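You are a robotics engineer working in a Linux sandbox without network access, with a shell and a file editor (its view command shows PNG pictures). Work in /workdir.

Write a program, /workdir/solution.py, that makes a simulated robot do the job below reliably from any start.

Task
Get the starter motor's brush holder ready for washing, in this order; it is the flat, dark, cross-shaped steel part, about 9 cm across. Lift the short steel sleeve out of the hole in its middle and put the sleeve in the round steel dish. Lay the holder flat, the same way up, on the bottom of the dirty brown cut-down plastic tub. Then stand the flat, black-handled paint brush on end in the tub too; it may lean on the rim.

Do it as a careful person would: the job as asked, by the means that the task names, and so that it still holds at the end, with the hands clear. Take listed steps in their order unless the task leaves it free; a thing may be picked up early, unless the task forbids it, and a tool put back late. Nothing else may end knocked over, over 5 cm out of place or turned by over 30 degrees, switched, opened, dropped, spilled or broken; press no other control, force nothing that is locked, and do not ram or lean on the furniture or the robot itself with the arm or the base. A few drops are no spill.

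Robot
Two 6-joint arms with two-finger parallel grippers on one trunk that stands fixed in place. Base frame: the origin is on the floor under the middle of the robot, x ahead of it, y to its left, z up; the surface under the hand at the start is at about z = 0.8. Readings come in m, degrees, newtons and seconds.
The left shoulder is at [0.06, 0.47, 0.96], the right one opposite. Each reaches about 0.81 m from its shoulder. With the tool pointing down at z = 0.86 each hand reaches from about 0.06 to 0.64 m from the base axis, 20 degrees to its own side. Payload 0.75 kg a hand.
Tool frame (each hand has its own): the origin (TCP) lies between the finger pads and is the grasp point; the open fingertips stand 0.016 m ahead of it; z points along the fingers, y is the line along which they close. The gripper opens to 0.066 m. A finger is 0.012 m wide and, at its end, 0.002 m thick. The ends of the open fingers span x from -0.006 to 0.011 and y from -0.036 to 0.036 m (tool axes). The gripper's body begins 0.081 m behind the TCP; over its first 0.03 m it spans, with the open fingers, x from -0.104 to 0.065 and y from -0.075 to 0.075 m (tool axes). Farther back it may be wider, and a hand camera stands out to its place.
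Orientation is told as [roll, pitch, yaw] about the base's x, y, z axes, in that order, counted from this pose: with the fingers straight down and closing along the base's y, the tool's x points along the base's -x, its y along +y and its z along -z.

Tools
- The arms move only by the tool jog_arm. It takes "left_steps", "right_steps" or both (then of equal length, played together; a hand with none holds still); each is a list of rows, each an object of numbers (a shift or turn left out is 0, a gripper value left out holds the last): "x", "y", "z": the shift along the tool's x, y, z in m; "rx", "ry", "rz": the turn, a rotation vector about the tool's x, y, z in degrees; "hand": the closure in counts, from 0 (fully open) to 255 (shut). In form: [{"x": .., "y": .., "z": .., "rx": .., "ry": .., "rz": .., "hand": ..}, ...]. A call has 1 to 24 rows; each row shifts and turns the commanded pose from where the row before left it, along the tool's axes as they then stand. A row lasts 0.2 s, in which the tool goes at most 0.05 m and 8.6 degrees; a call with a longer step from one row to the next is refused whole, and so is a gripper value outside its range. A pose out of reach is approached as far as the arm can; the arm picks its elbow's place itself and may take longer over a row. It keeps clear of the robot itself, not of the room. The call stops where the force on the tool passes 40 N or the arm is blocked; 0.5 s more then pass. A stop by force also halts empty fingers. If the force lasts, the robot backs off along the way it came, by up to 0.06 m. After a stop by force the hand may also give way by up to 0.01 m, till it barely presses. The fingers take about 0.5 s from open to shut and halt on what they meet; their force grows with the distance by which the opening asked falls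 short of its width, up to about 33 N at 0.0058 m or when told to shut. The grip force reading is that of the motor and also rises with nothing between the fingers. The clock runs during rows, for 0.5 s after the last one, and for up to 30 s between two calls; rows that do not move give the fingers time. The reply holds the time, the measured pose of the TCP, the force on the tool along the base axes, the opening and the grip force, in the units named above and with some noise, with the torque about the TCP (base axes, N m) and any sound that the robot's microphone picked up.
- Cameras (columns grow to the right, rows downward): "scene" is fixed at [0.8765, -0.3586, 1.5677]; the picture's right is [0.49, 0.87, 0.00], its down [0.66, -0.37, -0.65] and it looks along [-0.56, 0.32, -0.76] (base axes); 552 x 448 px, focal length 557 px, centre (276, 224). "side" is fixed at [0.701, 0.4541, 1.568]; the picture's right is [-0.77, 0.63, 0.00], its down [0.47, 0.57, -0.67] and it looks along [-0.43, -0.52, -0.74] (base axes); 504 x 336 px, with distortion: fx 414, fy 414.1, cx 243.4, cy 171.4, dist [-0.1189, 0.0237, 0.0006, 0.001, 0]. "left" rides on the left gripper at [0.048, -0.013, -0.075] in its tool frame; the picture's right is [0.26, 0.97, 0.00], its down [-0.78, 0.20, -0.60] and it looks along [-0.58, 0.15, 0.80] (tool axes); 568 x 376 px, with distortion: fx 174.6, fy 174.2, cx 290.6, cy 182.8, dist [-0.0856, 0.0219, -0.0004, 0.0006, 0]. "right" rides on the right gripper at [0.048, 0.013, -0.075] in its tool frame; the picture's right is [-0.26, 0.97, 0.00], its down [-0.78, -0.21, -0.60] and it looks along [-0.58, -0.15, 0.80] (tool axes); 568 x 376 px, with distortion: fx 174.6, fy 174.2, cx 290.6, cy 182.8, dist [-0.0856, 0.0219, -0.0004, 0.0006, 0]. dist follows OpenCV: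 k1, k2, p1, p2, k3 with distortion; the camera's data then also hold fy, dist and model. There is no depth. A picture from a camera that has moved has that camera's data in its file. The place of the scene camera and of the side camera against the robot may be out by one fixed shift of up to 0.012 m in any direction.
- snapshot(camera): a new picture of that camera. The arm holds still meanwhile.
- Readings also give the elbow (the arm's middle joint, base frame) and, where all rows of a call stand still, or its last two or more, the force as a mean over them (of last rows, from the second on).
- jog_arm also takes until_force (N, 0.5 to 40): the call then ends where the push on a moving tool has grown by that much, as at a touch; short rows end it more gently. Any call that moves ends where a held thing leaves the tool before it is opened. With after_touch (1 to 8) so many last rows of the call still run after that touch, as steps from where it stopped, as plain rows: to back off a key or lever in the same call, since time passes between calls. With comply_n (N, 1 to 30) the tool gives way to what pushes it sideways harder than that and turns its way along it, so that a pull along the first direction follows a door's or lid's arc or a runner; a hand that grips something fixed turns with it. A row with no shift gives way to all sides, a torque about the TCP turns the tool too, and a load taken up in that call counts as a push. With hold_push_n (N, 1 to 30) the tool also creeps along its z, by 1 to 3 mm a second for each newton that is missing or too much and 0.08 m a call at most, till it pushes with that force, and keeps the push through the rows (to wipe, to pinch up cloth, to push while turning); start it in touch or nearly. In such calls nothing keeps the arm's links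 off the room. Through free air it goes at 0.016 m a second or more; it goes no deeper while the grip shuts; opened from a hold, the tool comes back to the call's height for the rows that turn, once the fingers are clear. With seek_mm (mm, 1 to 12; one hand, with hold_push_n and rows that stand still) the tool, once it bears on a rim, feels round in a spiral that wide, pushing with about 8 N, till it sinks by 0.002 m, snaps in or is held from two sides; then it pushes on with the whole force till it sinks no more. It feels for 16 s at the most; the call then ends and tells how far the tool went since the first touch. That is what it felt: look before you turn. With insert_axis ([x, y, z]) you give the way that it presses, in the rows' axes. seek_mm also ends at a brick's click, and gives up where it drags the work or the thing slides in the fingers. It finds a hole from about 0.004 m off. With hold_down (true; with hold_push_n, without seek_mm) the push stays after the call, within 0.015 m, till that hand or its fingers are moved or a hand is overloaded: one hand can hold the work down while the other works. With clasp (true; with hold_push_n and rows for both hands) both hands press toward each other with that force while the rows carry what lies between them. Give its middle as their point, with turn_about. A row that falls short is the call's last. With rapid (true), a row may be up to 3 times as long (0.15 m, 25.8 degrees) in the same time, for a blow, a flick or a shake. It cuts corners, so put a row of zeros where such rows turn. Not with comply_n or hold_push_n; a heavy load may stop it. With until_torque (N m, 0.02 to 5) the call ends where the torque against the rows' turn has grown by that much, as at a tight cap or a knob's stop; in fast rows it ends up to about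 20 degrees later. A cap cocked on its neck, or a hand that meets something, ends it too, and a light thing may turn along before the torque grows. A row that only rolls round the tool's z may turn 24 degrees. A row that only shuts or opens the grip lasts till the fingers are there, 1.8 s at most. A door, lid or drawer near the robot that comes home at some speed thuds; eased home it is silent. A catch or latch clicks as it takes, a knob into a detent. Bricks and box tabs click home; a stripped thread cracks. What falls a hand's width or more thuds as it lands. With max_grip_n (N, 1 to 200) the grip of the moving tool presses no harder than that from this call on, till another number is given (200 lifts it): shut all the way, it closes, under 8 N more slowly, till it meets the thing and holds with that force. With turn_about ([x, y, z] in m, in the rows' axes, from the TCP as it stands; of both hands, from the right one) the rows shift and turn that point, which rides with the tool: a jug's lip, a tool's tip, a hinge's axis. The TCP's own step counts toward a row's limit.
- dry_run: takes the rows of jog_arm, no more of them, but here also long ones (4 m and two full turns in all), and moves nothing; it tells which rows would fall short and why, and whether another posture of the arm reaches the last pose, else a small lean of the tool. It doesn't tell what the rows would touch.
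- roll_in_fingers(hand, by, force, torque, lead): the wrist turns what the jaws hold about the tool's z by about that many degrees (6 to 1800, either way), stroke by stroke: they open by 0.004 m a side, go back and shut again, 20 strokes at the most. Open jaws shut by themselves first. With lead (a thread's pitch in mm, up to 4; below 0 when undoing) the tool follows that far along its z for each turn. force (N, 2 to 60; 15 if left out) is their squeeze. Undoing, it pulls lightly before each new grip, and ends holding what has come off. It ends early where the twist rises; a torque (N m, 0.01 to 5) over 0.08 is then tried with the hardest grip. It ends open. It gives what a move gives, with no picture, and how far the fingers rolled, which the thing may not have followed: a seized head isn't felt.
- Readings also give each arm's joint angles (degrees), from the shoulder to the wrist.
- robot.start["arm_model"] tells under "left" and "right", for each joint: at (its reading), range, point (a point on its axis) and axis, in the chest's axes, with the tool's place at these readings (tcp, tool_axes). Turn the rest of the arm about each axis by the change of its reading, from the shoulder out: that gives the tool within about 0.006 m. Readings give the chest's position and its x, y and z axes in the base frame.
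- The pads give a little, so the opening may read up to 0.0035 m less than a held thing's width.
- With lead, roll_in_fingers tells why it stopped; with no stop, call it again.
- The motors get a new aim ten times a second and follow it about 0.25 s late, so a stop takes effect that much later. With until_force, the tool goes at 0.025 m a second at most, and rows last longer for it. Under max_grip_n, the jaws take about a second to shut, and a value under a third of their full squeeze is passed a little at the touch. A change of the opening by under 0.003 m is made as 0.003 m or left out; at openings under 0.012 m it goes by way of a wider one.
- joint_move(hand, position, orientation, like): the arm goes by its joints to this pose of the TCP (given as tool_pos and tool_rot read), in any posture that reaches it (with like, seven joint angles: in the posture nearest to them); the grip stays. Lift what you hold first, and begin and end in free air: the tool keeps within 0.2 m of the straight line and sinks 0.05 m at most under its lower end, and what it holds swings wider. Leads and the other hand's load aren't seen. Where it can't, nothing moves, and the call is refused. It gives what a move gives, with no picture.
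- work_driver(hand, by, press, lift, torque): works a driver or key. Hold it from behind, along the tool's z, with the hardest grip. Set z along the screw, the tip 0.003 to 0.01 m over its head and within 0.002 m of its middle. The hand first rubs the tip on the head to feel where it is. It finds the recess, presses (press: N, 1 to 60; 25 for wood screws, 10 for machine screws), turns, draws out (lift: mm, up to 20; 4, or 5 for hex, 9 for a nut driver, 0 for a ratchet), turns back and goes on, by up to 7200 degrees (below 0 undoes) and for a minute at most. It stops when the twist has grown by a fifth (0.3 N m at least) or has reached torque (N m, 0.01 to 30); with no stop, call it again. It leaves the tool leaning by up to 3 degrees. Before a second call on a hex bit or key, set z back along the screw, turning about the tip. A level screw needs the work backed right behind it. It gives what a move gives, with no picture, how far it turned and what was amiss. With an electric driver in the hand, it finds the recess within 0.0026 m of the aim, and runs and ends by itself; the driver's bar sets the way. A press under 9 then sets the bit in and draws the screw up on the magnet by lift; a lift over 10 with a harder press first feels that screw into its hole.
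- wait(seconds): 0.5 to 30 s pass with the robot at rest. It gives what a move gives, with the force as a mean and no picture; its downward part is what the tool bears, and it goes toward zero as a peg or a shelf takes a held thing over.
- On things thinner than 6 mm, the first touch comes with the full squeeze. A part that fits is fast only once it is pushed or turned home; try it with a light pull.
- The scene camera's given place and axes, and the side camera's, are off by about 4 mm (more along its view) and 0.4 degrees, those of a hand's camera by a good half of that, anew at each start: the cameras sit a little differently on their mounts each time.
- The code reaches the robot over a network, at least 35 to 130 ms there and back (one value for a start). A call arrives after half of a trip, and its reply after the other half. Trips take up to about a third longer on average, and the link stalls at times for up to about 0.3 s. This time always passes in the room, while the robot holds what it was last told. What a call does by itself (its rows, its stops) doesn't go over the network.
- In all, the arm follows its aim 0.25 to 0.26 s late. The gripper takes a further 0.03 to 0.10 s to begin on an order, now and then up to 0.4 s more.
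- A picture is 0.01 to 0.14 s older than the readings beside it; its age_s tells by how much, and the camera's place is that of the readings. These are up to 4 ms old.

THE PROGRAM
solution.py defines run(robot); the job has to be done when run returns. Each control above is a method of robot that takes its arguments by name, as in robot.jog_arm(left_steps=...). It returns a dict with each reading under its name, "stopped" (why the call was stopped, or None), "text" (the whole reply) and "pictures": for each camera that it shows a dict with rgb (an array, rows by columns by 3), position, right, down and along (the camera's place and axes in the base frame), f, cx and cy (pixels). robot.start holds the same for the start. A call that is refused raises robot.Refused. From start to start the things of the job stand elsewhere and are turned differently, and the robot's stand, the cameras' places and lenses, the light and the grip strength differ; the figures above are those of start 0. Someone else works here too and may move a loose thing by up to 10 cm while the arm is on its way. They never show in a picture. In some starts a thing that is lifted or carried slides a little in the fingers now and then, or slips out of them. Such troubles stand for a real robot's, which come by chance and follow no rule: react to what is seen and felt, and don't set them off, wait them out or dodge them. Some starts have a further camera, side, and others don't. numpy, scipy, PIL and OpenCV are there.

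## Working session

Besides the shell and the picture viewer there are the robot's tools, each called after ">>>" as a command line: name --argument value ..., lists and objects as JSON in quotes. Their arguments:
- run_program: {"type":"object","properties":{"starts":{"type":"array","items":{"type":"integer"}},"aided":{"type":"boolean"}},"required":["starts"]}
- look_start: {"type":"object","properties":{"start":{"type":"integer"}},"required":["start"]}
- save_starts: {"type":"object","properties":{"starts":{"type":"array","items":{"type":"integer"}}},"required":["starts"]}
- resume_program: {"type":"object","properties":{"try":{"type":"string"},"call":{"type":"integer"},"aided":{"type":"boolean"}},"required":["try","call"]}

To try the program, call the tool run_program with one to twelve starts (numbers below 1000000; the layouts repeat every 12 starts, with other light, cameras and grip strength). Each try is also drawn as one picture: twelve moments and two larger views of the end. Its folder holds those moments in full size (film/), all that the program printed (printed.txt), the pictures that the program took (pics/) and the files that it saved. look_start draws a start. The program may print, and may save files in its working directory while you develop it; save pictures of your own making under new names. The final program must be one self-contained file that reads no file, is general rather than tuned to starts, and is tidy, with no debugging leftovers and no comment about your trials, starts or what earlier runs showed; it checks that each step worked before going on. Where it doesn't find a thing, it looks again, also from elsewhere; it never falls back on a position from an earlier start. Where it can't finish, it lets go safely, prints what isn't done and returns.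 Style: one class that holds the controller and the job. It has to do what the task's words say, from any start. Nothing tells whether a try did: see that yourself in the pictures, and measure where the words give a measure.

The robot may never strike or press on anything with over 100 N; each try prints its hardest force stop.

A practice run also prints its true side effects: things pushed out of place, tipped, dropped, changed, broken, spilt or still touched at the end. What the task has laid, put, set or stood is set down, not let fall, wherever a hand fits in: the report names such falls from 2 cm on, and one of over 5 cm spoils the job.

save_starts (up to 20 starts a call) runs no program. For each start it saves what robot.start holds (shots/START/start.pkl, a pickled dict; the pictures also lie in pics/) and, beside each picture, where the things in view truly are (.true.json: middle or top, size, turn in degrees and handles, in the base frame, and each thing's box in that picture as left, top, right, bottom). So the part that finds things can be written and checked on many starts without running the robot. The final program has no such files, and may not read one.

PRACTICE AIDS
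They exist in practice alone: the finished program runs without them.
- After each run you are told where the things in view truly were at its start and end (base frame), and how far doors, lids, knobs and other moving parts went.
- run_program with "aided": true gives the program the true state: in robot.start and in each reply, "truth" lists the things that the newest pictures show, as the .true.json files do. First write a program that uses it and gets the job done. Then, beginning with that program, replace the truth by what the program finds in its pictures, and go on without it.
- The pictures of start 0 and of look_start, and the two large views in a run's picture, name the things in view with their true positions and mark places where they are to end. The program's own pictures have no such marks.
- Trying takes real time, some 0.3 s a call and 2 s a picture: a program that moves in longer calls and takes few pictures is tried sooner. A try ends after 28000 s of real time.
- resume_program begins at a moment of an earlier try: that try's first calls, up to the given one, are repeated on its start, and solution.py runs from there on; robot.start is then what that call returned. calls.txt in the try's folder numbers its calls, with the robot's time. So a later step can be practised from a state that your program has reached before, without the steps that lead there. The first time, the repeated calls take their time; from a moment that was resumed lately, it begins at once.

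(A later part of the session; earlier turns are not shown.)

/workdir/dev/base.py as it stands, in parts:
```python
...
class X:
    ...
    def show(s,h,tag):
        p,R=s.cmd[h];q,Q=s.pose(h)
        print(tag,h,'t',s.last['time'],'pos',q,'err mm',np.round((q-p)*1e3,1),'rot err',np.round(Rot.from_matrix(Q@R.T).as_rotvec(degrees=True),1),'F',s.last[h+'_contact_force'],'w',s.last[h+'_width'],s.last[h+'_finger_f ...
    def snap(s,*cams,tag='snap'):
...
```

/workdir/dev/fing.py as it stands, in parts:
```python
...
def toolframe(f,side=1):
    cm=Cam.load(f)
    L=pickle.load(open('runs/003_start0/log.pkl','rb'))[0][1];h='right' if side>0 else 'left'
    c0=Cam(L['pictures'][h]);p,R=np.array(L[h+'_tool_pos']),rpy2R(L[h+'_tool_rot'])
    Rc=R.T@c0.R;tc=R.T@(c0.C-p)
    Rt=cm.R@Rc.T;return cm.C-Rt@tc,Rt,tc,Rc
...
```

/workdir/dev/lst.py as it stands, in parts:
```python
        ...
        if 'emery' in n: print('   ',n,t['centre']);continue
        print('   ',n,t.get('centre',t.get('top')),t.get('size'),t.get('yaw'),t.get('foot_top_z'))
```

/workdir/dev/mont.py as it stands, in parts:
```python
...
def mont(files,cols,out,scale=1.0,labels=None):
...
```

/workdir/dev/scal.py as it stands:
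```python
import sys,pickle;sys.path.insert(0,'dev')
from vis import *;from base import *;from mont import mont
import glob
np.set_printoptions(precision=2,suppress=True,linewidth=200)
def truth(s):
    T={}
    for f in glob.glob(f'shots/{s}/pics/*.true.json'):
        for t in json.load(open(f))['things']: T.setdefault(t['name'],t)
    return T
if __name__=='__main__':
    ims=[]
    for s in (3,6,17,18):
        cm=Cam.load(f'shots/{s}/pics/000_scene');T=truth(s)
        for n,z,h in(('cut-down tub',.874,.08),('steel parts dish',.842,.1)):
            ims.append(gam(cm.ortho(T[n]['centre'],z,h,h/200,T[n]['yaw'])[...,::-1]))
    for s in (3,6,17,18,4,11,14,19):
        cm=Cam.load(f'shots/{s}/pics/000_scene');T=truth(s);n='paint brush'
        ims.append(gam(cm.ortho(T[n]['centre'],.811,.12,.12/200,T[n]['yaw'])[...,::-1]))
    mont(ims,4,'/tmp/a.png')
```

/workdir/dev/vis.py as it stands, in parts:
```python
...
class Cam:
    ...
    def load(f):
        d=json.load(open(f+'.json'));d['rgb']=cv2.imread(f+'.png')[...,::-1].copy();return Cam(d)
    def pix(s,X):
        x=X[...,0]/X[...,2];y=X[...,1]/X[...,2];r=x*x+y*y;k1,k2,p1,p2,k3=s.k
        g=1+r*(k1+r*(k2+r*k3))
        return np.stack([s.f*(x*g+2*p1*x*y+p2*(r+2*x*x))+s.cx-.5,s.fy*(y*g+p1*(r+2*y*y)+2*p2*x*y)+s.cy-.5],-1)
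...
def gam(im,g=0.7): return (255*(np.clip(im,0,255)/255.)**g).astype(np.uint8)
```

```bash
cd /workdir; cat > dev/fitf.py <<'E'
import sys,pickle;sys.path.insert(0,'dev')
from vis import *;from base import *;from mont import mont
from fing import toolframe
np.set_printoptions(precision=4,suppress=True,linewidth=200)
D='runs/003_start0/pics/'
W={237:.0249,240:.033,244:.0411,247:.0489,250:.0579,253:.066,12:.066,19:.066,27:.066,47:.066}
_,_,tc,Rc=toolframe(D+'253_right');Rc=Rot.from_matrix(Rc).as_matrix()
names='hw g k mb mf oy ko mo xo xa da hb hf'.split()
x0=np.array([.0045,0,.095,.33,.33,.001,.48,.33,.0045,0,.024,.3,.3])
def lines(x,w):
    hw,g,k,mb,mf,oy,ko,mo,xo,xa,da,hb,hf=x;P=[];T=[];I=[]
    for s in(-1,1):
        inner=lambda X,d:np.array([X,s*(w/2+g+k*d),.016-d])
        outer=lambda d:np.array([xo+mo*d,s*(w/2+oy+ko*d),.016-d])
        for i,(a,b,n) in enumerate([(inner(-hw-mb*.003,.003),inner(-hw-mb*.06,.06),20),(inner(-hw*.6,0),inner(hw*.6,0),5),(inner(hw+mf*.008,.008),inner(hw+mf*.045,.045),12),(outer(.003),outer(.036),14),
              (inner(xa-hb*.008,da+.008),inner(xa-hb*.04,da+.04),10),(inner(xa+hf*.008,da+.008),inner(xa+hf*.03,da+.03),10)]):
            for t in np.linspace(0,1,n):
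                P.append(a+t*(b-a));T.append((b-a)/np.linalg.norm(b-a));I.append(i if s<0 or w>.045 or i in(3,) else -1)
    return np.array(P),np.array(T),np.array(I)
cams={i:Cam.load(D+'%03d_right'%i) for i in W}
def pr(cm,P,t): return cm.pix((P-t)@Rc)
x=np.r_[x0,.047,.0135,-.075]
for rg in(6,5,4,3,2,2,1.5,1.5):
    obs=[]
    for i,w in W.items():
        P,T,I=lines(x[:-3],w);cm=cams[i];u=pr(cm,P,x[-3:]);t=pr(cm,P+1e-4*T,x[-3:])-u;n=t[:,::-1]*[1,-1];n/=np.linalg.norm(n,axis=1)[:,None]
        L=cm.rgb.astype(np.float32)**.7;o=np.arange(-rg,rg+.01,.1);S=u[:,None]+n[:,None]*o[:,None];G=0
        for c in range(3):
            G=G+sum(ndi.map_coordinates(ndi.gaussian_filter(L[...,c],.9,order=od),[S[...,1],S[...,0]],order=3)*n[:,j,None] for j,od in enumerate(((0,1),(1,0))))**2
        obs.append((u+n*o[G.argmax(1)][:,None],n,I>=0))
    f=lambda x:np.concatenate([(((pr(cams[i],lines(x[:-3],w)[0],x[-3:])-o[0])*o[1]).sum(1))[o[2]] for (i,w),o in zip(W.items(),obs)]+[(x[:-3]-x0)/np.where(x0>.05,.3,.003)*.3])
    r=least_squares(f,x,loss='cauchy',f_scale=.5,x_scale=np.where(x>.05,.1,.003));x=r.x
print(dict(zip(names,x.round(5).tolist())),x[-3:],tc,np.median(np.abs(r.fun)))
ims=[]
for i in(240,12):
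    im=gam(cv2.resize(cams[i].rgb[110:300,130:450,::-1],None,fx=3,fy=3,interpolation=cv2.INTER_CUBIC)).copy()
    for u in (pr(cams[i],lines(x[:-3],W[i])[0],x[-3:])-[130,110]+.5)*3: cv2.circle(im,tuple(u.astype(int)),1,(0,255,0),-1)
    ims.append(im)
mont(ims,1,'/tmp/a.png')
E
python3 dev/fitf.py
```

```text
{'hw': 0.00502, 'g': -3e-05, 'k': 0.10329, 'mb': 0.36336, 'mf': 0.19289, 'oy': 0.00244, 'ko': 0.429, 'mo': 0.20528, 'xo': 0.00476, 'xa': -0.00124, 'da': 0.01755, 'hb': 0.36717, 'hf': 0.19515} [ 0.0453  0.0136 -0.077 ] [ 0.0473  0.0114 -0.0752] 0.10464843657653139
```

View /tmp/a.png

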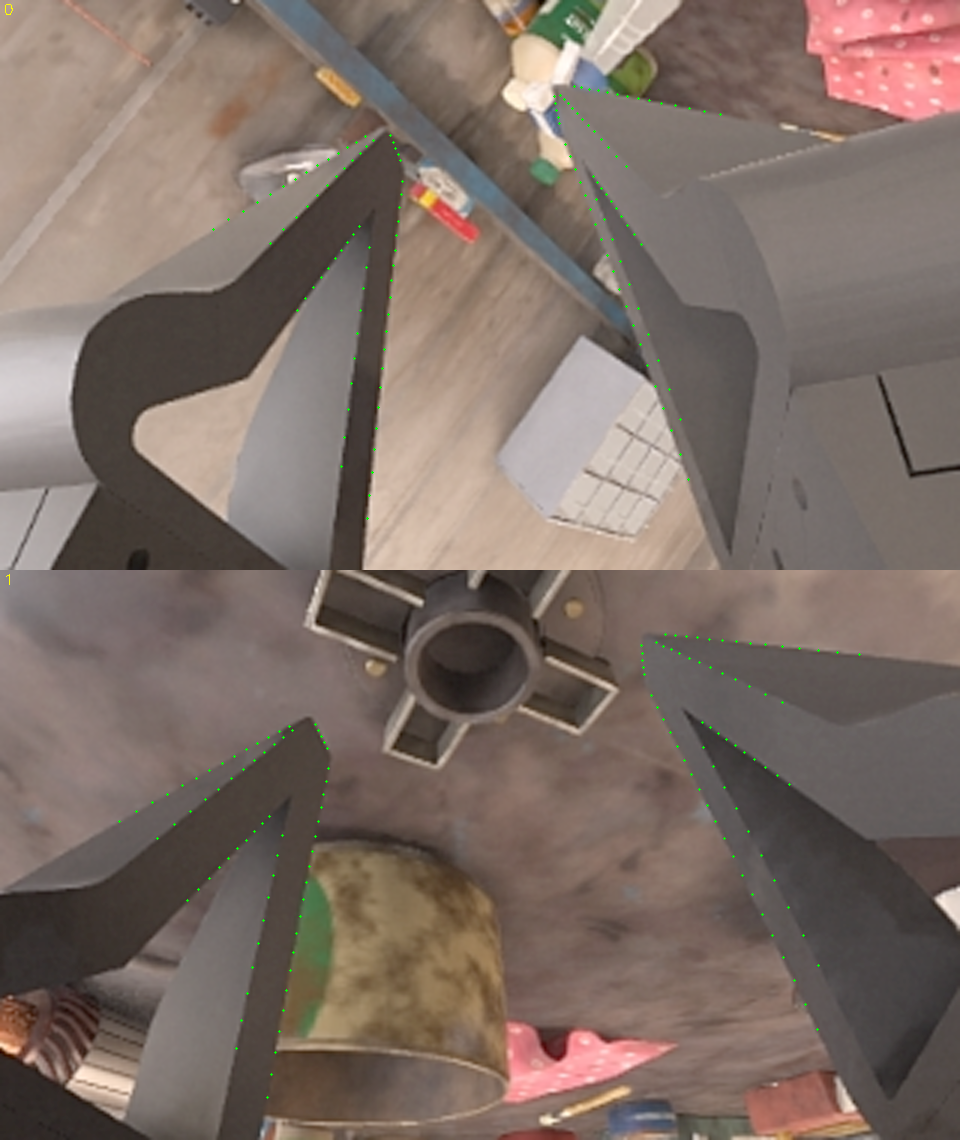

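```bash
cd /workdir; mkdir -p src; cat > src/00_head.py <<'E'
"""Get a starter motor's brush holder ready for washing.

The sleeve goes from the holder into the steel dish, the holder into the tub, and the paint
brush is stood in the tub after it. Things are found by matching their edges: roughly in the
fixed cameras, then exactly in the camera of the hand that is about to touch them, which
cancels the error of that arm's readings. Poses are 4 x 4 matrices in the base frame, lengths
are in metres and angles in degrees. A hand's pose is that of the point between its finger tips.
"""
from types import SimpleNamespace

import cv2
import numpy as np
from scipy import ndimage
from scipy.spatial.transform import Rotation

TABLE = 0.8
BENCH = (0.20, 0.72, -0.52, 0.46)       # x and y range in which things are looked for
SIDE = {"left": -1, "right": 1}
JOINTS = [0, 1, 3, 4, 5, 6]             # the readings that belong to real joints
TIPS = np.array([0.0035, 0.0, 0.016])   # the finger tips in the tool frame
OPEN = 0.066

SLEEVE = SimpleNamespace(radius=0.015, wall=0.0026, height=0.018)
HOLDER = SimpleNamespace(inner=0.0152, outer=0.0368, half=0.0086, wall=0.0016, height=0.0128)
TUB = SimpleNamespace(radius=0.0555, height=0.074, floor=0.004, floor_radius=0.053)
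DISH = SimpleNamespace(radius=0.0745, height=0.042, floor=0.013, floor_radius=0.062)
BRUSH = SimpleNamespace(length=0.197, width=0.042, thickness=0.013, handle=0.014)


def shift(x=0.0, y=0.0, z=0.0):
    pose = np.eye(4)
    pose[:3, 3] = x, y, z
    return pose


def turn(axes, *angles):
    """Turns about the named axes, each about the axis as the turns before left it."""
    pose = np.eye(4)
    pose[:3, :3] = Rotation.from_euler(axes.upper(), np.squeeze(angles), degrees=True).as_matrix()
    return pose


def nudge(step):
    """The pose for a shift and a rotation vector."""
    pose = shift(*step[:3])
    pose[:3, :3] = Rotation.from_rotvec(step[3:], degrees=True).as_matrix()
    return pose


def between(first, second):
    """The shift and rotation vector from one pose to another, in the first one's axes."""
    change = np.linalg.inv(first) @ second
    return np.r_[change[:3, 3], Rotation.from_matrix(change[:3, :3]).as_rotvec(degrees=True)]


def apply(pose, points):
    return np.asarray(points) @ pose[:3, :3].T + pose[:3, 3]


def bearing(vector):
    return np.degrees(np.arctan2(vector[1], vector[0]))


def wrap(angle):
    return (angle + 180) % 360 - 180


def slope(pose):
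    """How far a pose's z axis is from upright."""
    return np.degrees(np.arccos(np.clip(pose[2, 2], -1, 1)))


def pointing(heading, tilt):
    """A hand that points down, with its fingers swung forward along the heading by tilt."""
    return turn("zy", heading, 180 - tilt)


def line(start, end, count, width=0.0):
    """Samples of an edge, as rows of point, direction and width (above 0 for a bright strip)."""
    start, end = np.array(start, float), np.array(end, float)
    along = (end - start) / np.linalg.norm(end - start)
    return np.array([np.r_[point, along, width] for point in np.linspace(start, end, count)])


def ring(radius, height, count, width=0.0):
    angles = np.linspace(0, 2 * np.pi, count, endpoint=False)
    return np.array([[radius * np.cos(a), radius * np.sin(a), height, -np.sin(a), np.cos(a), 0, width]
                     for a in angles])


def placed(pose, edges):
    return np.c_[apply(pose, edges[:, :3]), edges[:, 3:6] @ pose[:3, :3].T, edges[:, 6]]


class Unfinished(Exception):
    """A step of the job cannot be completed."""


class WashJob:
    """Controls both arms and does the job."""

E
cat > src/10_init.py <<'E'
    def __init__(self, robot):
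        self.robot = robot
        self.reading = robot.start
        self.shapes = self.make_shapes()
        self.arms = {name: self.make_arm(name) for name in SIDE}
        self.fixed_cameras = [name for name in robot.start["pictures"] if name not in SIDE]

E
cat > src/20_arm.py <<'E'
    # ---------------------------------------------------------------- arms

    def make_arm(self, name):
        start = self.robot.start
        model = start["arm_model"][name]
        shoulder, elbow, wrist = (np.array(model["point"][i]) for i in (1, 3, 5))
        upper = np.linalg.norm(elbow - shoulder)
        arm = SimpleNamespace(
            name=name, side=SIDE[name], shoulder=shoulder + start["chest position"], upper=upper,
            crank=np.degrees(np.arccos((elbow - shoulder)[2] / upper)) - model["at"][1],
            fore=np.linalg.norm(wrist - elbow),
            to_tips=TIPS + [0, 0, np.linalg.norm(model["tcp"] - wrist)],
            limits=np.array(model["range"])[JOINTS],
            lag_up=np.array([-0.2, -0.55, -0.6, -0.1, -0.05, -0.3]),
            lag_down=np.array([0.1, 1.7, 0.1, 0.2, 0.55, 0.3]),
            way=np.zeros(6), grip=OPEN)
        arm.aim = self.joints(arm)
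        arm.given_mount = np.linalg.inv(self.hand(arm)) @ self.camera_pose(start["pictures"][name])
        arm.mount = arm.given_mount.copy()
        return arm

    def hand(self, arm):
        """The hand's pose as it is read."""
        roll, pitch, yaw = self.reading[f"{arm.name}_tool_rot"]
        return shift(*self.reading[f"{arm.name}_tool_pos"]) @ turn("zyx", yaw, pitch, roll) \
            @ turn("y", 180) @ shift(*TIPS)

    def joints(self, arm):
        return np.array(self.reading[f"{arm.name}_joint angles"], float)[JOINTS]

    def width(self, arm):
        return self.reading[f"{arm.name}_width"]

    @staticmethod
    def forward(arm, q):
        waist = shift(*arm.shoulder) @ turn("z", arm.side * q[0])
        elbow = waist @ turn("y", q[1] + arm.crank) @ shift(z=arm.upper) @ turn("y", q[2] - arm.crank)
        return elbow @ shift(z=arm.fore) @ turn("zyz", arm.side * q[3], q[4], arm.side * q[5]) \
            @ shift(*arm.to_tips)

    @staticmethod
    def inverse(arm, pose):
        """The joint angles for a hand pose, elbow up; beyond its reach the arm is stretched."""
        wrist = apply(pose, -arm.to_tips) - arm.shoulder
        cosine = (wrist @ wrist - arm.upper ** 2 - arm.fore ** 2) / (2 * arm.upper * arm.fore)
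        bend = np.arccos(np.clip(cosine, -1, 1))
        upper = np.arctan2(np.hypot(*wrist[:2]), wrist[2]) \
            - np.arctan2(arm.fore * np.sin(bend), arm.upper + arm.fore * np.cos(bend))
        upper, bend = np.degrees([upper, bend])
        rest = turn("zy", bearing(wrist), upper + bend).T @ pose
        return np.array([arm.side * bearing(wrist), upper - arm.crank, bend + arm.crank,
                         arm.side * bearing(rest[:2, 2]), slope(rest),
                         arm.side * bearing([-rest[2, 0], rest[2, 1]])])

    def drive(self, arm, path, opening=None, **options):
        """Lead the joints along a path, each aimed ahead by what its friction holds it back."""
        before = self.joints(arm)
        path = np.array(path, float)
        steps = np.diff(np.vstack([before, path]), axis=0)
        way, aims = arm.way.copy(), []
        for index, (q, step) in enumerate(zip(path, steps)):
            ahead = path[min(index + 1, len(path) - 1)] - (q - step)
            way = np.where(np.abs(ahead) > 0.06, np.sign(ahead), way if index else 0)
            lag = (arm.lag_up + arm.lag_down + way * (arm.lag_up - arm.lag_down)) / 2
            if index == 0:
                aims.append(before - lag)
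            aims.append(q - lag)
        self.send(arm, aims + aims[-1:], opening, **options)
        after = self.joints(arm)
        if not self.reading["stopped"]:
            moved = (after - before) * way > 0.15
            moved |= np.abs(steps).sum(0) > 4
            moved &= np.abs(after - path[-1]) < 1.0
            for lag, sign in ((arm.lag_up, 1), (arm.lag_down, -1)):
                lag += np.where(moved & (way == sign), 0.5 * (after - arm.aim - lag), 0)
        arm.way = way

    def send(self, arm, aims, opening=None, **options):
        """Turn joint aims into rows of jog_arm and play them."""
        rows, last = [], self.forward(arm, arm.aim) @ shift(*-TIPS)
        for aim in aims:
            goal = self.forward(arm, aim) @ shift(*-TIPS)
            step = between(last, goal)
            count = int(max(np.linalg.norm(step[:3]) / 0.048, np.linalg.norm(step[3:]) / 8.4)) + 1
            for left in range(count, 0, -1):
                step = between(last, goal) / left
                rows.append(dict(zip(("x", "y", "z", "rx", "ry", "rz"), map(float, step))))
                last = last @ nudge(step)
        if opening is not None:
            arm.grip = opening
            rows[0]["hand"] = float(np.clip(255 * (1 - opening / OPEN), 0, 255))
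        arm.aim = np.array(aims[-1])
        for first in range(0, len(rows), 24):
            self.reading = self.robot.jog_arm(**{f"{arm.name}_steps": rows[first:first + 24]}, **options)
            if self.reading["stopped"]:
                arm.aim = self.joints(arm)
                break

    def straight(self, arm, goal, pace=0.02, **options):
        """Move the hand along a straight line, by pace in each row."""
        start = self.forward(arm, self.joints(arm))
        step = between(start, goal)
        count = int(max(np.linalg.norm(step[:3]) / pace, np.linalg.norm(step[3:]) / 5)) + 1
        path = [self.inverse(arm, start @ nudge(step * k / count)) for k in range(1, count + 1)]
        self.drive(arm, path, **options)

    def swing(self, arm, goal, pace=0.035, **options):
        """Move the hand through free air with all joints turning evenly."""
        start, end = self.joints(arm), self.inverse(arm, goal)
        poses = [self.forward(arm, q) for q in np.linspace(start, end, 7)]
        steps = np.array([between(a, b) for a, b in zip(poses, poses[1:])])
        count = int(6 * max(np.linalg.norm(steps[:, :3], axis=1).max() / pace,
                            np.linalg.norm(steps[:, 3:], axis=1).max() / 7.5)) + 1
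        self.drive(arm, np.linspace(start, end, count + 1)[1:], **options)

E
cat > src/30_vision.py <<'E'
    # ---------------------------------------------------------------- vision

    @staticmethod
    def make_shapes():
        """The edges of each thing; its origin lies in the middle of what it stands on."""
        side, end, top = HOLDER.half - HOLDER.wall / 2, HOLDER.outer - HOLDER.wall / 2, HOLDER.height
        box = np.vstack([line((0.018, y, top), (end - 0.002, y, top), 8, HOLDER.wall) for y in (-side, side)]
                        + [line((end, 0.002 - side, top), (end, side - 0.002, top), 6, HOLDER.wall)])
        outline = [((-0.090, 0.0075), (-0.030, 0.0062), 16), ((-0.022, 0.008), (0.001, 0.0185), 8),
                   ((0.007, 0.020), (0.013, 0.020), 3), ((0.019, 0.021), (0.050, 0.021), 10)]
        brush = [line((a[0], s * a[1], 0.011), (b[0], s * b[1], 0.011), count)
                 for a, b, count in outline for s in (-1, 1)]
        brush += [line((x, -half, 0.012), (x, half, 0.012), count)
                  for x, half, count in ((-0.0985, 0.003, 3), (0.0155, 0.018, 10), (0.0535, 0.018, 6))]
        return {
            "holder": np.vstack([placed(turn("z", angle), box) for angle in (0, 90, 180, 270)]),
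            "sleeve": ring(SLEEVE.radius - SLEEVE.wall / 2, SLEEVE.height, 36, SLEEVE.wall),
            "tub": ring(TUB.radius, TUB.height, 90, 0.0016),
            "dish": ring(DISH.radius, DISH.height, 90),
            "brush": np.vstack(brush),
        }

    @staticmethod
    def finger_edges(opening):
        """The edges of both fingers that their own camera sees."""
        edges = []
        for s in (-1, 1):
            def inner(x, lean, back):
                return x + lean * back, s * (opening / 2 + 0.1033 * back), -back

            def outer(back):
                return 0.0048 + 0.205 * back, s * (opening / 2 + 0.0024 + 0.429 * back), -back

            edges += [line(inner(-0.005, -0.363, 0.003), inner(-0.005, -0.363, 0.06), 20),
                      line(inner(-0.003, 0, 0), inner(0.003, 0, 0), 5),
                      line(inner(0.005, 0.193, 0.008), inner(0.005, 0.193, 0.045), 12),
                      line(outer(0.003), outer(0.036), 14),
                      line(inner(0.0052, -0.367, 0.026), inner(0.0052, -0.367, 0.057), 10),
                      line(inner(-0.0047, 0.195, 0.026), inner(-0.0047, 0.195, 0.047), 10)]
        return np.vstack(edges)

    @staticmethod
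    def finger_corners(opening, s):
        """Sections of one finger from its tip to its root, four corners each."""
        sections = ((0, -0.005, 0.005, 0.0024), (0.05, -0.0235, 0.015, 0.024), (0.058, -0.026, 0.0235, 0.027),
                    (0.064, -0.028, 0.026, 0.028), (0.072, -0.029, 0.024, 0.028), (0.09, -0.023, 0.019, 0.028))
        return np.array([[(x, s * (opening / 2 + y), -back) for x in (rear, front) for y in (0.1033 * back, thick)]
                         for back, rear, front, thick in sections])

    @staticmethod
    def camera_pose(picture):
        pose = shift(*picture["position"])
        axes = np.array([picture[key] for key in ("right", "down", "along")], float).T
        pose[:3, :3] = Rotation.from_matrix(axes).as_matrix()
        return pose

    def make_view(self, camera, picture):
        """A picture with its camera's pose and lens, and a mask of what the fingers leave free."""
        rgb = np.asarray(picture["rgb"], np.float32)
        view = SimpleNamespace(
            pose=self.camera_pose(picture), image=np.sqrt(rgb + 4), free=np.ones(rgb.shape[:2], np.uint8),
            focal=np.array([picture["f"], picture.get("fy", picture["f"])]),
            centre=np.array([picture["cx"], picture["cy"]]) - 0.5,
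            lens=np.array(picture.get("dist", np.zeros(5)), float), hand=None)
        if camera in SIDE:
            arm = self.arms[camera]
            view.hand = view.pose @ np.linalg.inv(arm.given_mount)
            view.pose = view.hand @ arm.mount
            for s in (-1, 1):
                corners = self.finger_corners(self.width(arm), s)
                for near, far in zip(corners, corners[1:]):
                    points = np.linspace(near, far, 6).reshape(-1, 3)
                    pixels, ahead = self.project(view, apply(view.hand, points))
                    if ahead.sum() > 2:
                        cv2.fillConvexPoly(view.free, cv2.convexHull(pixels[ahead].round().astype(np.int32)), 0)
            view.free[-len(rgb) // 4:] = 0
        view.free[[0, -1]] = view.free[:, [0, -1]] = 0
        view.free = cv2.erode(view.free, np.ones((5, 5), np.uint8))
        return view

    def look(self, camera):
        return self.make_view(camera, self.robot.snapshot(camera=camera)["pictures"][camera])

    @staticmethod
    def project(view, points):
        """The pixels of points, and which of the points lie within the lens's field."""
        local = (points - view.pose[:3, 3]) @ view.pose[:3, :3]
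        ahead = local[..., 2] > np.hypot(local[..., 0], local[..., 1]) / 3
        x, y = (np.where(ahead, local[..., i] / np.maximum(local[..., 2], 1e-6), 3) for i in (0, 1))
        k1, k2, p1, p2, k3 = view.lens
        r = x * x + y * y
        gain = 1 + r * (k1 + r * (k2 + r * k3))
        bent = np.stack([x * gain + 2 * p1 * x * y + p2 * (r + 2 * x * x),
                         y * gain + 2 * p2 * x * y + p1 * (r + 2 * y * y)], -1)
        return bent * view.focal + view.centre, ahead

    @staticmethod
    def sample(image, pixels, method=cv2.INTER_LINEAR):
        pixels = pixels.astype(np.float32)
        return cv2.remap(image, pixels[..., 0], pixels[..., 1], method)

    def shown(self, view, points):
        pixels, ahead = self.project(view, points)
        return ahead & (self.sample(view.free, pixels[None], cv2.INTER_NEAREST)[0] > 0)

    def search(self, view, edges, plane, area, yaws, cell, keep=3):
        """The poses on a plane at which a shape's edges run most like those in the picture."""
        margin = int(np.hypot(edges[:, 0], edges[:, 1]).max() / cell) + 2
        xs, ys = (np.arange(low - margin * cell, high + margin * cell, cell) for low, high in (area[:2], area[2:]))
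        grid = apply(plane, np.stack(np.broadcast_arrays(xs[None], ys[:, None], np.median(edges[:, 2])), -1))
        pixels, ahead = self.project(view, grid)
        free = cv2.erode(self.sample(view.free, pixels, cv2.INTER_NEAREST) * ahead, np.ones((3, 3), np.uint8))
        if not free.any():
            return []
        zoom = np.median(np.linalg.norm(np.diff(pixels, axis=1), axis=-1)[free[:, 1:] > 0])
        flat = self.sample(cv2.GaussianBlur(view.image, (0, 0), max(0.5, 0.5 * zoom)), pixels)
        gx, gy = cv2.Scharr(flat, -1, 1, 0), cv2.Scharr(flat, -1, 0, 1)
        xx, yy, xy = (cv2.GaussianBlur(part.sum(-1), (0, 0), 0.9) for part in (gx * gx, gy * gy, gx * gy))
        weight = free / (xx + yy + 3 * np.median((xx + yy)[free > 0]) + 1e-6)
        fields = np.stack([(yy - xx) * weight, -2 * xy * weight, free]).astype(np.float32)
        rows, columns = len(ys) - 2 * margin, len(xs) - 2 * margin
        best, best_yaw = np.full((rows, columns), -1, np.float32), np.zeros((rows, columns))
        for yaw in yaws:
            total, count = np.zeros((2, rows, columns), np.float32)
            for x, y, _, dx, dy, _, _ in placed(turn("z", yaw), edges):
                row, column = margin + int(round(y / cell)), margin + int(round(x / cell))
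                part = fields[:, row:row + rows, column:column + columns]
                total += part[0] * np.float32(dx * dx - dy * dy) + part[1] * np.float32(2 * dx * dy)
                count += part[2]
            score = total / np.maximum(count, 0.7 * len(edges))
            best_yaw[score > best] = yaw
            best = np.maximum(best, score)
        peaks = np.argwhere(best == ndimage.maximum_filter(best, 9))
        peaks = sorted(map(tuple, peaks), key=lambda peak: -best[peak])[:keep]
        return [(float(best[r, c]), plane @ shift(xs[margin + c], ys[margin + r]) @ turn("z", best_yaw[r, c]))
                for r, c in peaks]

    def match(self, view, edges, span):
        """For each edge sample: where it should be seen, its normal there, how far along that
        normal the picture's strongest such edge lies within span pixels, and its strength."""
        pixels = self.project(view, edges[:, :3])[0]
        along = self.project(view, edges[:, :3] + 1e-4 * edges[:, 3:6])[0] - pixels
        along /= np.linalg.norm(along, axis=1, keepdims=True) + 1e-12
        normal = along[:, ::-1] * [1, -1]
        thickness = view.focal[0] * edges[:, 6] / np.linalg.norm(edges[:, :3] - view.pose[:3, 3], axis=1)
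        gap = np.where(edges[:, 6] > 0, np.maximum(1.6, 0.6 * thickness + 0.9), 0.8)[:, None]
        offsets = np.arange(-span, span + 0.01, 0.25)

        def profile(extra):
            points = pixels[:, None] + normal[:, None] * (offsets + extra)[..., None]
            return sum(self.sample(view.image, points + k * along[:, None], cv2.INTER_CUBIC) for k in (-1.5, 0, 1.5)) / 3

        low, middle, high = profile(-gap), profile(0 * gap), profile(gap)
        strip = (middle - (low + high) / 2 - 0.25 * np.abs(high - low)).mean(-1)
        step = np.sqrt(((high - low) ** 2).mean(-1))
        response = ndimage.gaussian_filter1d(np.where(edges[:, 6:] > 0, strip, step), 2, axis=1)
        index = (response * (1 - 0.4 * (offsets / span) ** 2)).argmax(1)
        return pixels, normal, offsets[index], response[np.arange(len(edges)), index]

    def refine(self, view, edges, pose, sigma, spans=(4, 3, 2, 2, 1.5), rest=None):
        """Fit a shape's pose to a picture. sigma tells how far each of its six freedoms may
        plausibly lie from the pose rest. Gives the pose and the share of edges that were found."""
        rest = pose if rest is None else rest
        sigma = np.array(sigma, float)
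        probes = np.diag([1e-4] * 3 + [0.05] * 3)
        for span in spans:
            seen = edges[self.shown(view, apply(pose, edges[:, :3]))]
            if len(seen) < 0.25 * len(edges):
                return pose, 0.0
            pixels, normal, offset, strength = self.match(view, placed(pose, seen), span)
            slopes = np.array([((self.project(view, apply(pose @ nudge(probe), seen[:, :3]))[0] - pixels) * normal)
                               .sum(1) / probe.sum() for probe in probes]).T * sigma
            trust = np.clip(strength / (np.median(strength) + 1e-6), 0.01, 1) * min(1, 40 / len(seen))
            away, step = between(rest, pose) / sigma, np.zeros(6)
            for scale in (span, span / 2, 0.6, 0.5, 0.5):
                weights = trust / (0.16 * (1 + ((offset - slopes @ step) / scale) ** 2))
                step = np.linalg.solve(slopes.T * weights @ slopes + np.eye(6), slopes.T * weights @ offset - away)
            pose = pose @ nudge(step * sigma)
        offset = self.match(view, placed(pose, seen), 4)[2]
        return pose, float((np.abs(offset) <= 1).sum() / max(len(seen), 0.6 * len(edges)))

    def calibrate(self, arm, pictures):
        """Find where the hand's camera sits from how it sees its own open fingers."""
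        edges = self.finger_edges(self.width(arm))
        views = [self.make_view(arm.name, picture) for picture in pictures]
        view = views[0]
        view.free[:] = 1
        view.image = np.mean([other.image for other in views], axis=0)
        starts = [view.hand @ shift(x, y) for x in (-0.003, 0, 0.003) for y in (-0.003, 0, 0.003)]
        pose, share = max((self.refine(view, edges, start, [0.004] * 3 + [0.2] * 3, rest=view.hand)
                           for start in starts), key=lambda fit: fit[1])
        if share > 0.5:
            arm.mount = np.linalg.inv(pose) @ view.pose
        return share

E
cat > dev/build.sh <<'E'
#!/bin/bash
# build.sh [experiment file]
cd /workdir; cat src/*.py > dev/core.py; if [ -n "$1" ]; then cat dev/core.py dev/dbg.py "$1" > solution.py; else cp dev/core.py solution.py; fi
E
chmod +x dev/build.sh; touch dev/dbg.py; cat src/*.py > dev/core.py
cat > dev/t_scene.py <<'E'
import sys,pickle,time;sys.path.insert(0,'dev')
from core import *
from scal import truth
np.set_printoptions(precision=1,suppress=True,linewidth=200)
NM={'holder':'brush holder','tub':'cut-down tub','dish':'steel parts dish','brush':'paint brush'}
for s in map(int,sys.argv[1:]):
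    st=pickle.load(open(f'shots/{s}/start.pkl','rb'));j=WashJob(SimpleNamespace(start=st));T=truth(s)
    o=[]
    for h,a in j.arms.items():
        sh=j.calibrate(a,[st['pictures'][h]]);o.append(f"{h} {sh:.2f} {a.mount[:3,3]*1e3} ik {np.abs(j.inverse(a,j.hand(a))-j.joints(a)).max():.2f}")
    print(s,*o)
    for c in j.fixed_cameras:
        v=j.make_view(c,st['pictures'][c]);o=[];t0=time.time()
        for n,yaws in(('holder',range(0,90,5)),('tub',[0]),('dish',[0]),('brush',np.arange(0,360,3))):
            R=j.search(v,j.shapes[n],shift(z=TABLE),BENCH,yaws,0.002)
            F=[(sc,*j.refine(v,j.shapes[n],p,[.02,.02,.004,.5,.5,10])) for sc,p in R]
            err=lambda p:np.hypot(*(p[:2,3]-T[NM[n]]['centre'][:2]))
            g=[f for f in F if err(f[1])<.03];b=[f for f in F if err(f[1])>=.03]
            o.append(f"{n} "+(f"{g[0][0]:.2f}/{g[0][2]:.2f} e{err(g[0][1])*1e3:2.0f}" if g else 'MISSING      ')+(f" x{b[0][0]:.2f}/{max(f[2] for f in b):.2f}" if b else ' '*11)+(f" y{wrap(bearing(g[0][1][:2,0])-T[NM[n]]['yaw']):.0f}" if g and n=='brush' else ''))
        print(f'   {c:5s}',' | '.join(o),f'{time.time()-t0:.1f}s')
E
python3 dev/t_scene.py $(seq 0 19)
```

```text
0 left 0.92 [ 46.2 -13.6 -93.7] ik 0.07 right 0.93 [ 45.3  13.7 -93. ] ik 0.11
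   scene holder 0.72/1.00 e 9 x0.34/0.64 | tub 0.87/0.99 e 7 x0.76/0.53 | dish 0.80/0.91 e10 x0.41/0.52 | brush 0.48/0.90 e12 x0.50/0.55 y-0 2.1s
   side  holder 0.63/1.00 e12 x0.35/0.62 | tub 0.91/0.96 e14 x0.72/0.78 | dish 0.81/1.00 e10 x0.60/0.66 | brush 0.71/0.80 e13 x0.57/0.60 y-1 2.1s
1 left 0.89 [ 46.  -13.8 -88.6] ik 0.05 right 0.94 [ 44.4  11.7 -92.3] ik 0.09
   scene holder 0.49/0.78 e11 x0.30/0.39 | tub 0.89/0.98 e15 x0.78/0.57 | dish 0.84/0.99 e14 x0.52/0.51 | brush 0.60/0.46 e13 x0.46/0.44 y8 2.1s
   side  holder 0.56/0.99 e 8 x0.29/0.44 | tub 0.82/0.82 e 9 x0.82/0.78 | dish 0.62/0.83 e 8 x0.40/0.57 | brush 0.51/0.94 e 6 x0.53/0.51 y-1 2.1s
2 left 0.89 [ 43.8 -14.9 -96.1] ik 0.12 right 0.66 [ 47.4  11.  -99.6] ik 0.08
   scene holder 0.64/1.00 e 5 x0.35/0.52 | tub 0.90/0.93 e12 x0.54/0.59 | dish 0.72/0.88 e 3 x0.39/0.50 | brush 0.62/0.81 e 6 x0.44/0.52 y1 2.2s
   side  holder 0.58/1.00 e11 x0.33/0.58 | tub 0.87/0.97 e 7 x0.68/0.62 | dish 0.70/0.92 e 9 x0.51/0.67 | brush 0.65/0.78 e20 x0.52/0.62 y1 2.4s
3 left 0.91 [ 45.2 -10.3 -91.7] ik 0.08 right 0.96 [ 44.1  10.8 -91.2] ik 0.07
   scene holder 0.71/1.00 e 6 x0.35/0.53 | tub 0.90/0.97 e 7 x0.79/0.67 | dish 0.90/1.00 e 9 x0.57/0.57 | brush 0.70/0.85 e 7 x0.50/0.48 y-0 2.4s
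   side  holder 0.54/0.98 e12 x0.33/0.57 | tub 0.84/0.76 e16 x0.83/0.77 | dish 0.67/0.87 e 9 x0.37/0.58 | brush 0.52/0.84 e11 x0.46/0.60 y-1 2.2s
4 left 0.89 [ 41.5 -11.8 -86.6] ik 0.11 right 0.96 [ 41.   12.3 -89.6] ik 0.06
   scene holder 0.70/1.00 e12 x0.33/0.46 | tub 0.91/1.00 e15 x0.77/0.58 | dish 0.83/0.96 e16 x0.47/0.48 | brush 0.63/0.54 e12 x0.46/0.39 y-8 2.3s
   side  holder 0.57/1.00 e 8 x0.32/0.51 | tub 0.84/0.96 e 9 x0.70/0.64 | dish 0.66/0.77 e10 x0.43/0.52 | brush 0.46/0.82 e 8 x0.47/0.58 y1 2.2s
5 left 0.90 [ 47.4 -12.3 -91.2] ik 0.08 right 0.92 [ 44.7  12.5 -89.2] ik 0.11
   scene holder 0.73/1.00 e 7 x0.34/0.49 | tub 0.88/1.00 e10 x0.78/0.60 | dish 0.82/0.94 e10 x0.46/0.47 | brush 0.53/0.92 e 3 x0.49/0.63 y0 2.3s
   side  holder 0.62/1.00 e10 x0.37/0.62 | tub 0.87/0.96 e 8 x0.54/0.68 | dish 0.75/0.97 e10 x0.39/0.56 | brush 0.60/0.83 e15 x0.50/0.69 y-0 2.3s
6 left 0.87 [ 46.5 -13.3 -95.1] ik 0.09 right 0.89 [ 45.3  13.6 -91.4] ik 0.14
   scene holder 0.69/1.00 e15 x0.29/0.49 | tub 0.92/1.00 e20 x0.77/0.49 | dish 0.83/0.96 e20 x0.43/0.56 | brush 0.65/0.97 e11 x0.46/0.49 y-1 2.4s
   side  holder 0.58/1.00 e 7 x0.32/0.53 | tub 0.81/0.91 e11 x0.76/0.76 | dish 0.74/0.84 e 8 x0.42/0.54 | brush MISSING       x0.50/0.60 2.2s
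7 left 0.87 [ 45.  -11.4 -94.4] ik 0.13 right 0.94 [ 42.8  13.2 -87.7] ik 0.07
   scene holder 0.42/0.85 e11 x0.31/0.46 | tub 0.88/1.00 e 6 x0.65/0.57 | dish 0.81/0.96 e 8 x0.44/0.54 | brush 0.65/0.98 e16 x0.44/0.44 y-0 2.3s
   side  holder 0.45/0.83 e 7 x0.28/0.48 | tub 0.74/0.91 e13 x0.38/0.57 | dish 0.56/0.82 e 6 x0.33/0.71 | brush MISSING       x0.47/0.56 2.2s
8 left 0.92 [ 44.4 -11.5 -90.7] ik 0.15 right 0.95 [ 47.1  14.9 -93.7] ik 0.10
   scene holder 0.76/1.00 e15 x0.31/0.56 | tub 0.93/1.00 e10 x0.87/0.90 | dish 0.86/0.76 e15 x0.45/0.47 | brush 0.75/0.97 e20 x0.46/0.45 y1 2.2s
   side  holder 0.40/0.90 e12 x0.36/0.44 | tub 0.80/0.68 e 8 x0.63/0.78 | dish 0.67/0.80 e 7 x0.39/0.50 | brush 0.54/0.71 e12 x0.58/0.75 y0 2.1s
9 left 0.88 [ 42.1 -12.7 -90.2] ik 0.09 right 0.97 [ 45.3  11.1 -90.9] ik 0.05
   scene holder 0.58/0.89 e 8 x0.36/0.52 | tub 0.88/1.00 e10 x0.79/0.54 | dish 0.78/0.98 e 9 x0.54/0.46 | brush 0.64/0.86 e12 x0.45/0.46 y-1 2.0s
   side  holder 0.41/0.94 e16 x0.35/0.61 | tub 0.81/0.94 e16 x0.68/0.67 | dish 0.73/0.81 e14 x0.48/0.53 | brush 0.65/0.80 e19 x0.45/0.66 y-1 2.0s
10 left 0.86 [ 44.  -13.  -93.9] ik 0.15 right 0.96 [ 47.5  12.5 -93.7] ik 0.14
   scene holder 0.54/0.84 e13 x0.35/0.53 | tub 0.86/0.98 e18 x0.77/0.58 | dish 0.83/0.97 e15 x0.47/0.52 | brush 0.59/0.90 e11 x0.56/0.66 y0 2.1s
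   side  holder 0.61/1.00 e11 x0.33/0.55 | tub 0.85/0.93 e15 x0.65/0.79 | dish 0.74/0.88 e13 x0.37/0.54 | brush 0.65/0.78 e 8 x0.47/0.59 y-1 2.1s
11 left 0.92 [ 42.3 -11.2 -86.8] ik 0.07 right 0.98 [ 41.6  11.6 -91.8] ik 0.08
   scene holder 0.70/0.98 e10 x0.35/0.49 | tub 0.88/1.00 e 5 x0.79/0.49 | dish 0.75/0.90 e 6 x0.47/0.41 | brush 0.62/0.59 e12 x0.49/0.51 y-5 2.1s
   side  holder 0.62/1.00 e10 x0.34/0.68 | tub 0.87/0.89 e 7 x0.57/0.61 | dish 0.62/0.88 e12 x0.39/0.52 | brush 0.46/0.91 e13 x0.44/0.60 y0 2.1s
12 left 0.90 [ 42.6 -14.9 -91.6] ik 0.08 right 0.93 [ 42.3  11.3 -88.6] ik 0.10
   scene holder 0.69/1.00 e10 x0.27/0.42 | tub 0.89/0.93 e 4 x0.79/0.71 | dish 0.67/0.89 e 9 x0.41/0.49 | brush 0.62/0.91 e10 x0.50/0.60 y0 2.1s
   side  holder 0.59/1.00 e 9 x0.36/0.66 | tub 0.83/1.00 e13 x0.72/0.68 | dish 0.81/0.97 e11 x0.44/0.51 | brush 0.50/0.82 e 6 x0.45/0.57 y-1 2.0s
13 left 0.88 [ 43.2 -12.7 -88.9] ik 0.09 right 0.94 [ 44.8  13.4 -92.8] ik 0.13
   scene holder 0.44/0.84 e25 x0.32/0.61 | tub 0.91/0.98 e23 x0.82/0.57 | dish 0.82/0.98 e24 x0.47/0.51 | brush 0.65/0.95 e30 x0.53/0.52 y0 2.1s
   side  holder 0.53/1.00 e 2 x0.33/0.58 | tub 0.83/0.97 e 7 x0.87/0.83 | dish 0.72/0.83 e 0 x0.42/0.58 | brush 0.53/0.76 e 3 x0.47/0.70 y-0 2.2s
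14 left 0.92 [ 42.8 -11.  -88.8] ik 0.10 right 0.97 [ 43.6  11.3 -92.1] ik 0.08
   scene holder 0.67/0.98 e14 x0.32/0.43 | tub 0.89/1.00 e11 x0.73/0.54 | dish 0.73/0.82 e12 x0.50/0.43 | brush 0.61/0.53 e14 x0.45/0.56 y9 2.3s
   side  holder 0.44/0.93 e15 x0.42/0.60 | tub 0.85/0.88 e10 x0.49/0.54 | dish 0.63/0.83 e19 x0.38/0.59 | brush 0.50/0.91 e16 x0.54/0.37 y0 2.1s
15 left 0.92 [ 44.6 -14.  -91.4] ik 0.11 right 0.96 [ 47.4  14.  -93.6] ik 0.08
   scene holder 0.69/1.00 e 8 x0.35/0.50 | tub 0.92/1.00 e 3 x0.50/0.81 | dish 0.81/0.93 e 6 x0.38/0.42 | brush 0.67/0.97 e13 x0.49/0.48 y0 2.2s
   side  holder 0.53/0.95 e11 x0.34/0.72 | tub 0.76/0.94 e10 x0.71/0.87 | dish 0.72/0.76 e11 x0.52/0.63 | brush MISSING       x0.53/0.61 2.0s
16 left 0.90 [ 44.8 -12.8 -89.9] ik 0.08 right 0.95 [ 45.   13.4 -92.9] ik 0.04
   scene holder 0.66/1.00 e 6 x0.32/0.53 | tub 0.85/1.00 e 7 x0.78/0.64 | dish 0.82/0.93 e 6 x0.51/0.50 | brush 0.64/0.87 e10 x0.50/0.45 y-0 2.2s
   side  holder 0.43/0.88 e 7 x0.34/0.55 | tub 0.87/0.96 e 5 x0.49/0.56 | dish 0.73/0.80 e 7 x0.38/0.54 | brush 0.69/0.81 e 8 x0.56/0.67 y-0 2.0s
17 left 0.87 [ 45.  -14.3 -88.4] ik 0.08 right 0.93 [ 43.4  13.6 -86.4] ik 0.07
   scene holder 0.71/0.99 e 6 x0.34/0.39 | tub 0.89/0.99 e 2 x0.77/0.64 | dish 0.85/0.94 e 1 x0.41/0.46 | brush 0.58/0.90 e 8 x0.46/0.59 y0 2.1s
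   side  holder 0.57/0.98 e 5 x0.37/0.64 | tub 0.87/0.91 e 9 x0.48/0.47 | dish 0.71/0.67 e 7 x0.39/0.59 | brush 0.60/0.77 e 7 x0.48/0.72 y0 2.1s
18 left 0.86 [ 42.5 -14.3 -93. ] ik 0.11 right 0.92 [ 44.9  13.8 -87.5] ik 0.08
   scene holder 0.74/1.00 e 2 x0.32/0.25 | tub 0.93/1.00 e 3 x0.73/0.67 | dish 0.87/0.93 e 5 x0.45/0.46 | brush 0.69/0.91 e 2 x0.56/0.48 y-1 2.2s
   side  holder 0.47/0.99 e 6 x0.37/0.56 | tub 0.83/0.94 e15 x0.44/0.71 | dish 0.61/0.74 e 6 x0.40/0.62 | brush MISSING       x0.49/0.68 2.1s
19 left 0.86 [ 47.3 -12.1 -93. ] ik 0.07 right 0.94 [ 40.3  10.3 -89.6] ik 0.10
   scene holder 0.71/1.00 e12 x0.30/0.62 | tub 0.86/1.00 e15 x0.80/0.62 | dish 0.81/0.96 e14 x0.44/0.49 | brush 0.64/0.87 e 9 x0.48/0.57 y0 2.2s
   side  holder 0.65/1.00 e 6 x0.32/0.62 | tub 0.91/1.00 e 3 x0.61/0.63 | dish 0.78/0.99 e 5 x0.44/0.44 | brush 0.67/0.94 e 8 x0.45/0.61 y-0 2.2s
```

```bash
cd /workdir; cat > dev/dbg.py <<'E'


import pickle
np.set_printoptions(precision=1,suppress=True,linewidth=200)
def fmt(p): return f"{(p[:3,3]*1e3).round(1)} yaw {bearing(p[:2,0]):.1f} slope {slope(p):.1f}"
class Dev(WashJob):
    def truth(s,n):
        return {t['name']:t for t in s.robot.start['truth']}[n]
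    def now(s,*names):
        for t in s.reading.get('truth',[]):
            if t['name'] in names: print('    TRUE',t['name'],t['centre'],'yaw',t['yaw'],'tilt',t.get('tilt'),t.get('foot_top_z'))
    def tpose(s,n):
        t=s.truth(n);return shift(*t['centre'][:2],TABLE)@turn('z',t['yaw'])
    def rep(s,arm,goal,tag=''):
        h=s.hand(arm);r=s.reading
        print(f"{tag:10s} t{r['time']:.0f} err {(h[:3,3]-goal[:3,3])*1e3} {between(goal,h)[3:]} dq {(s.joints(arm)-s.inverse(arm,goal)).round(1)} q3 {s.joints(arm)[2]:.0f} F {r[arm.name+'_contact_force']} w {s.width(arm)} {r[arm.name+'_finger_force']} {r['stopped'] or ''}")
    def st(s,arm,goal,tag='',**k): s.straight(arm,goal,**k);s.rep(arm,goal,tag)
    def sw(s,arm,goal,tag='',**k): s.swing(arm,goal,**k);s.rep(arm,goal,tag)
    def trk(s,arm,name,guess,r=.02,yaws=range(-8,9,4),v=None,sig=(.02,.02,.006,3,3,10)):
        v=v or s.look(arm.name);c=[]
        for dz in(-.005,0,.005):
            c+=s.search(v,s.shapes[name],guess@shift(z=dz),(-r,r,-r,r),yaws,.0012,1)
        sc,p=max(c,key=lambda a:a[0]);p,sh=s.refine(v,s.shapes[name],p,sig)
        print('   see',name,f'{sc:.2f}/{sh:.2f}',fmt(p));return p
    def hold(s,arm,opening,n=4,**k):
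        s.send(arm,[arm.aim]*n,opening,**k);print('   grip',opening,'->',s.width(arm),s.reading[arm.name+'_finger_force'],s.reading['stopped'] or '')
    def cal(s):
        for a in s.arms.values(): print('cal',s.calibrate(a,[s.robot.start['pictures'][a.name]]),a.mount[:3,3]*1e3)
E
cat > dev/e3.py <<'E'
def run(robot):
    s=Dev(robot);s.cal();L,R=s.arms['left'],s.arms['right']
    s.sw(R,shift(.28,-.40,1.03)@pointing(15,0),'park')
    H=s.tpose('brush holder')
    G=lambda z:H@shift(z=z)@pointing(0,20)
    s.sw(L,G(.09),'above',opening=0.046);H=s.trk(L,'holder',H)
    s.st(L,G(.035),'near',pace=.012);H=s.trk(L,'holder',H)
    for i in range(4): s.st(L,G(.035),'fix')
    s.st(L,G(.022),'nearer',pace=.004);H=s.trk(L,'holder',H)
    for i in range(2): s.st(L,G(.022),'fix')
    s.st(L,G(.008),'in',pace=.003);H=s.trk(L,'holder',H);print('tip in holder',(np.linalg.inv(H)@s.hand(L))[:3,3]*1e3)
    s.st(L,G(.002),'press',pace=.003);H=s.trk(L,'holder',H);print('tip in holder',(np.linalg.inv(H)@s.hand(L))[:3,3]*1e3)
    s.st(L,G(.008),'ease',pace=.003);H=s.trk(L,'holder',H);print('tip in holder',(np.linalg.inv(H)@s.hand(L))[:3,3]*1e3)
    s.hold(L,0,6,max_grip_n=15);s.look('left');s.now('keeper sleeve','brush holder')
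    s.st(L,G(.04),'lift',pace=.004);s.trk(L,'holder',H);s.now('keeper sleeve','brush holder')
    s.st(L,G(.09),'lift');s.look('left');s.look('scene');s.now('keeper sleeve','brush holder')
    D=s.tpose('steel parts dish');D=shift(*D[:3,3])
    P=lambda z:D@shift(z=z)@pointing(-45,20)
    s.sw(L,P(.09),'dish');D=s.trk(L,'dish',D,yaws=[0])
    s.st(L,P(.035),'low');D=s.trk(L,'dish',D,yaws=[0]);s.now('keeper sleeve')
    s.st(L,P(.015),'down',pace=.004);s.look('left');s.now('keeper sleeve')
    s.hold(L,.045);s.st(L,P(.09),'up');s.trk(L,'sleeve',D@shift(z=.013),yaws=[0]);s.now('keeper sleeve')
    s.sw(L,shift(.28,.40,1.03)@pointing(-15,0),'park')
    print(L.lag_up,L.lag_down)
    s.look('scene');s.look('side')
E
dev/build.sh dev/e3.py
```

```text
(no output)
```

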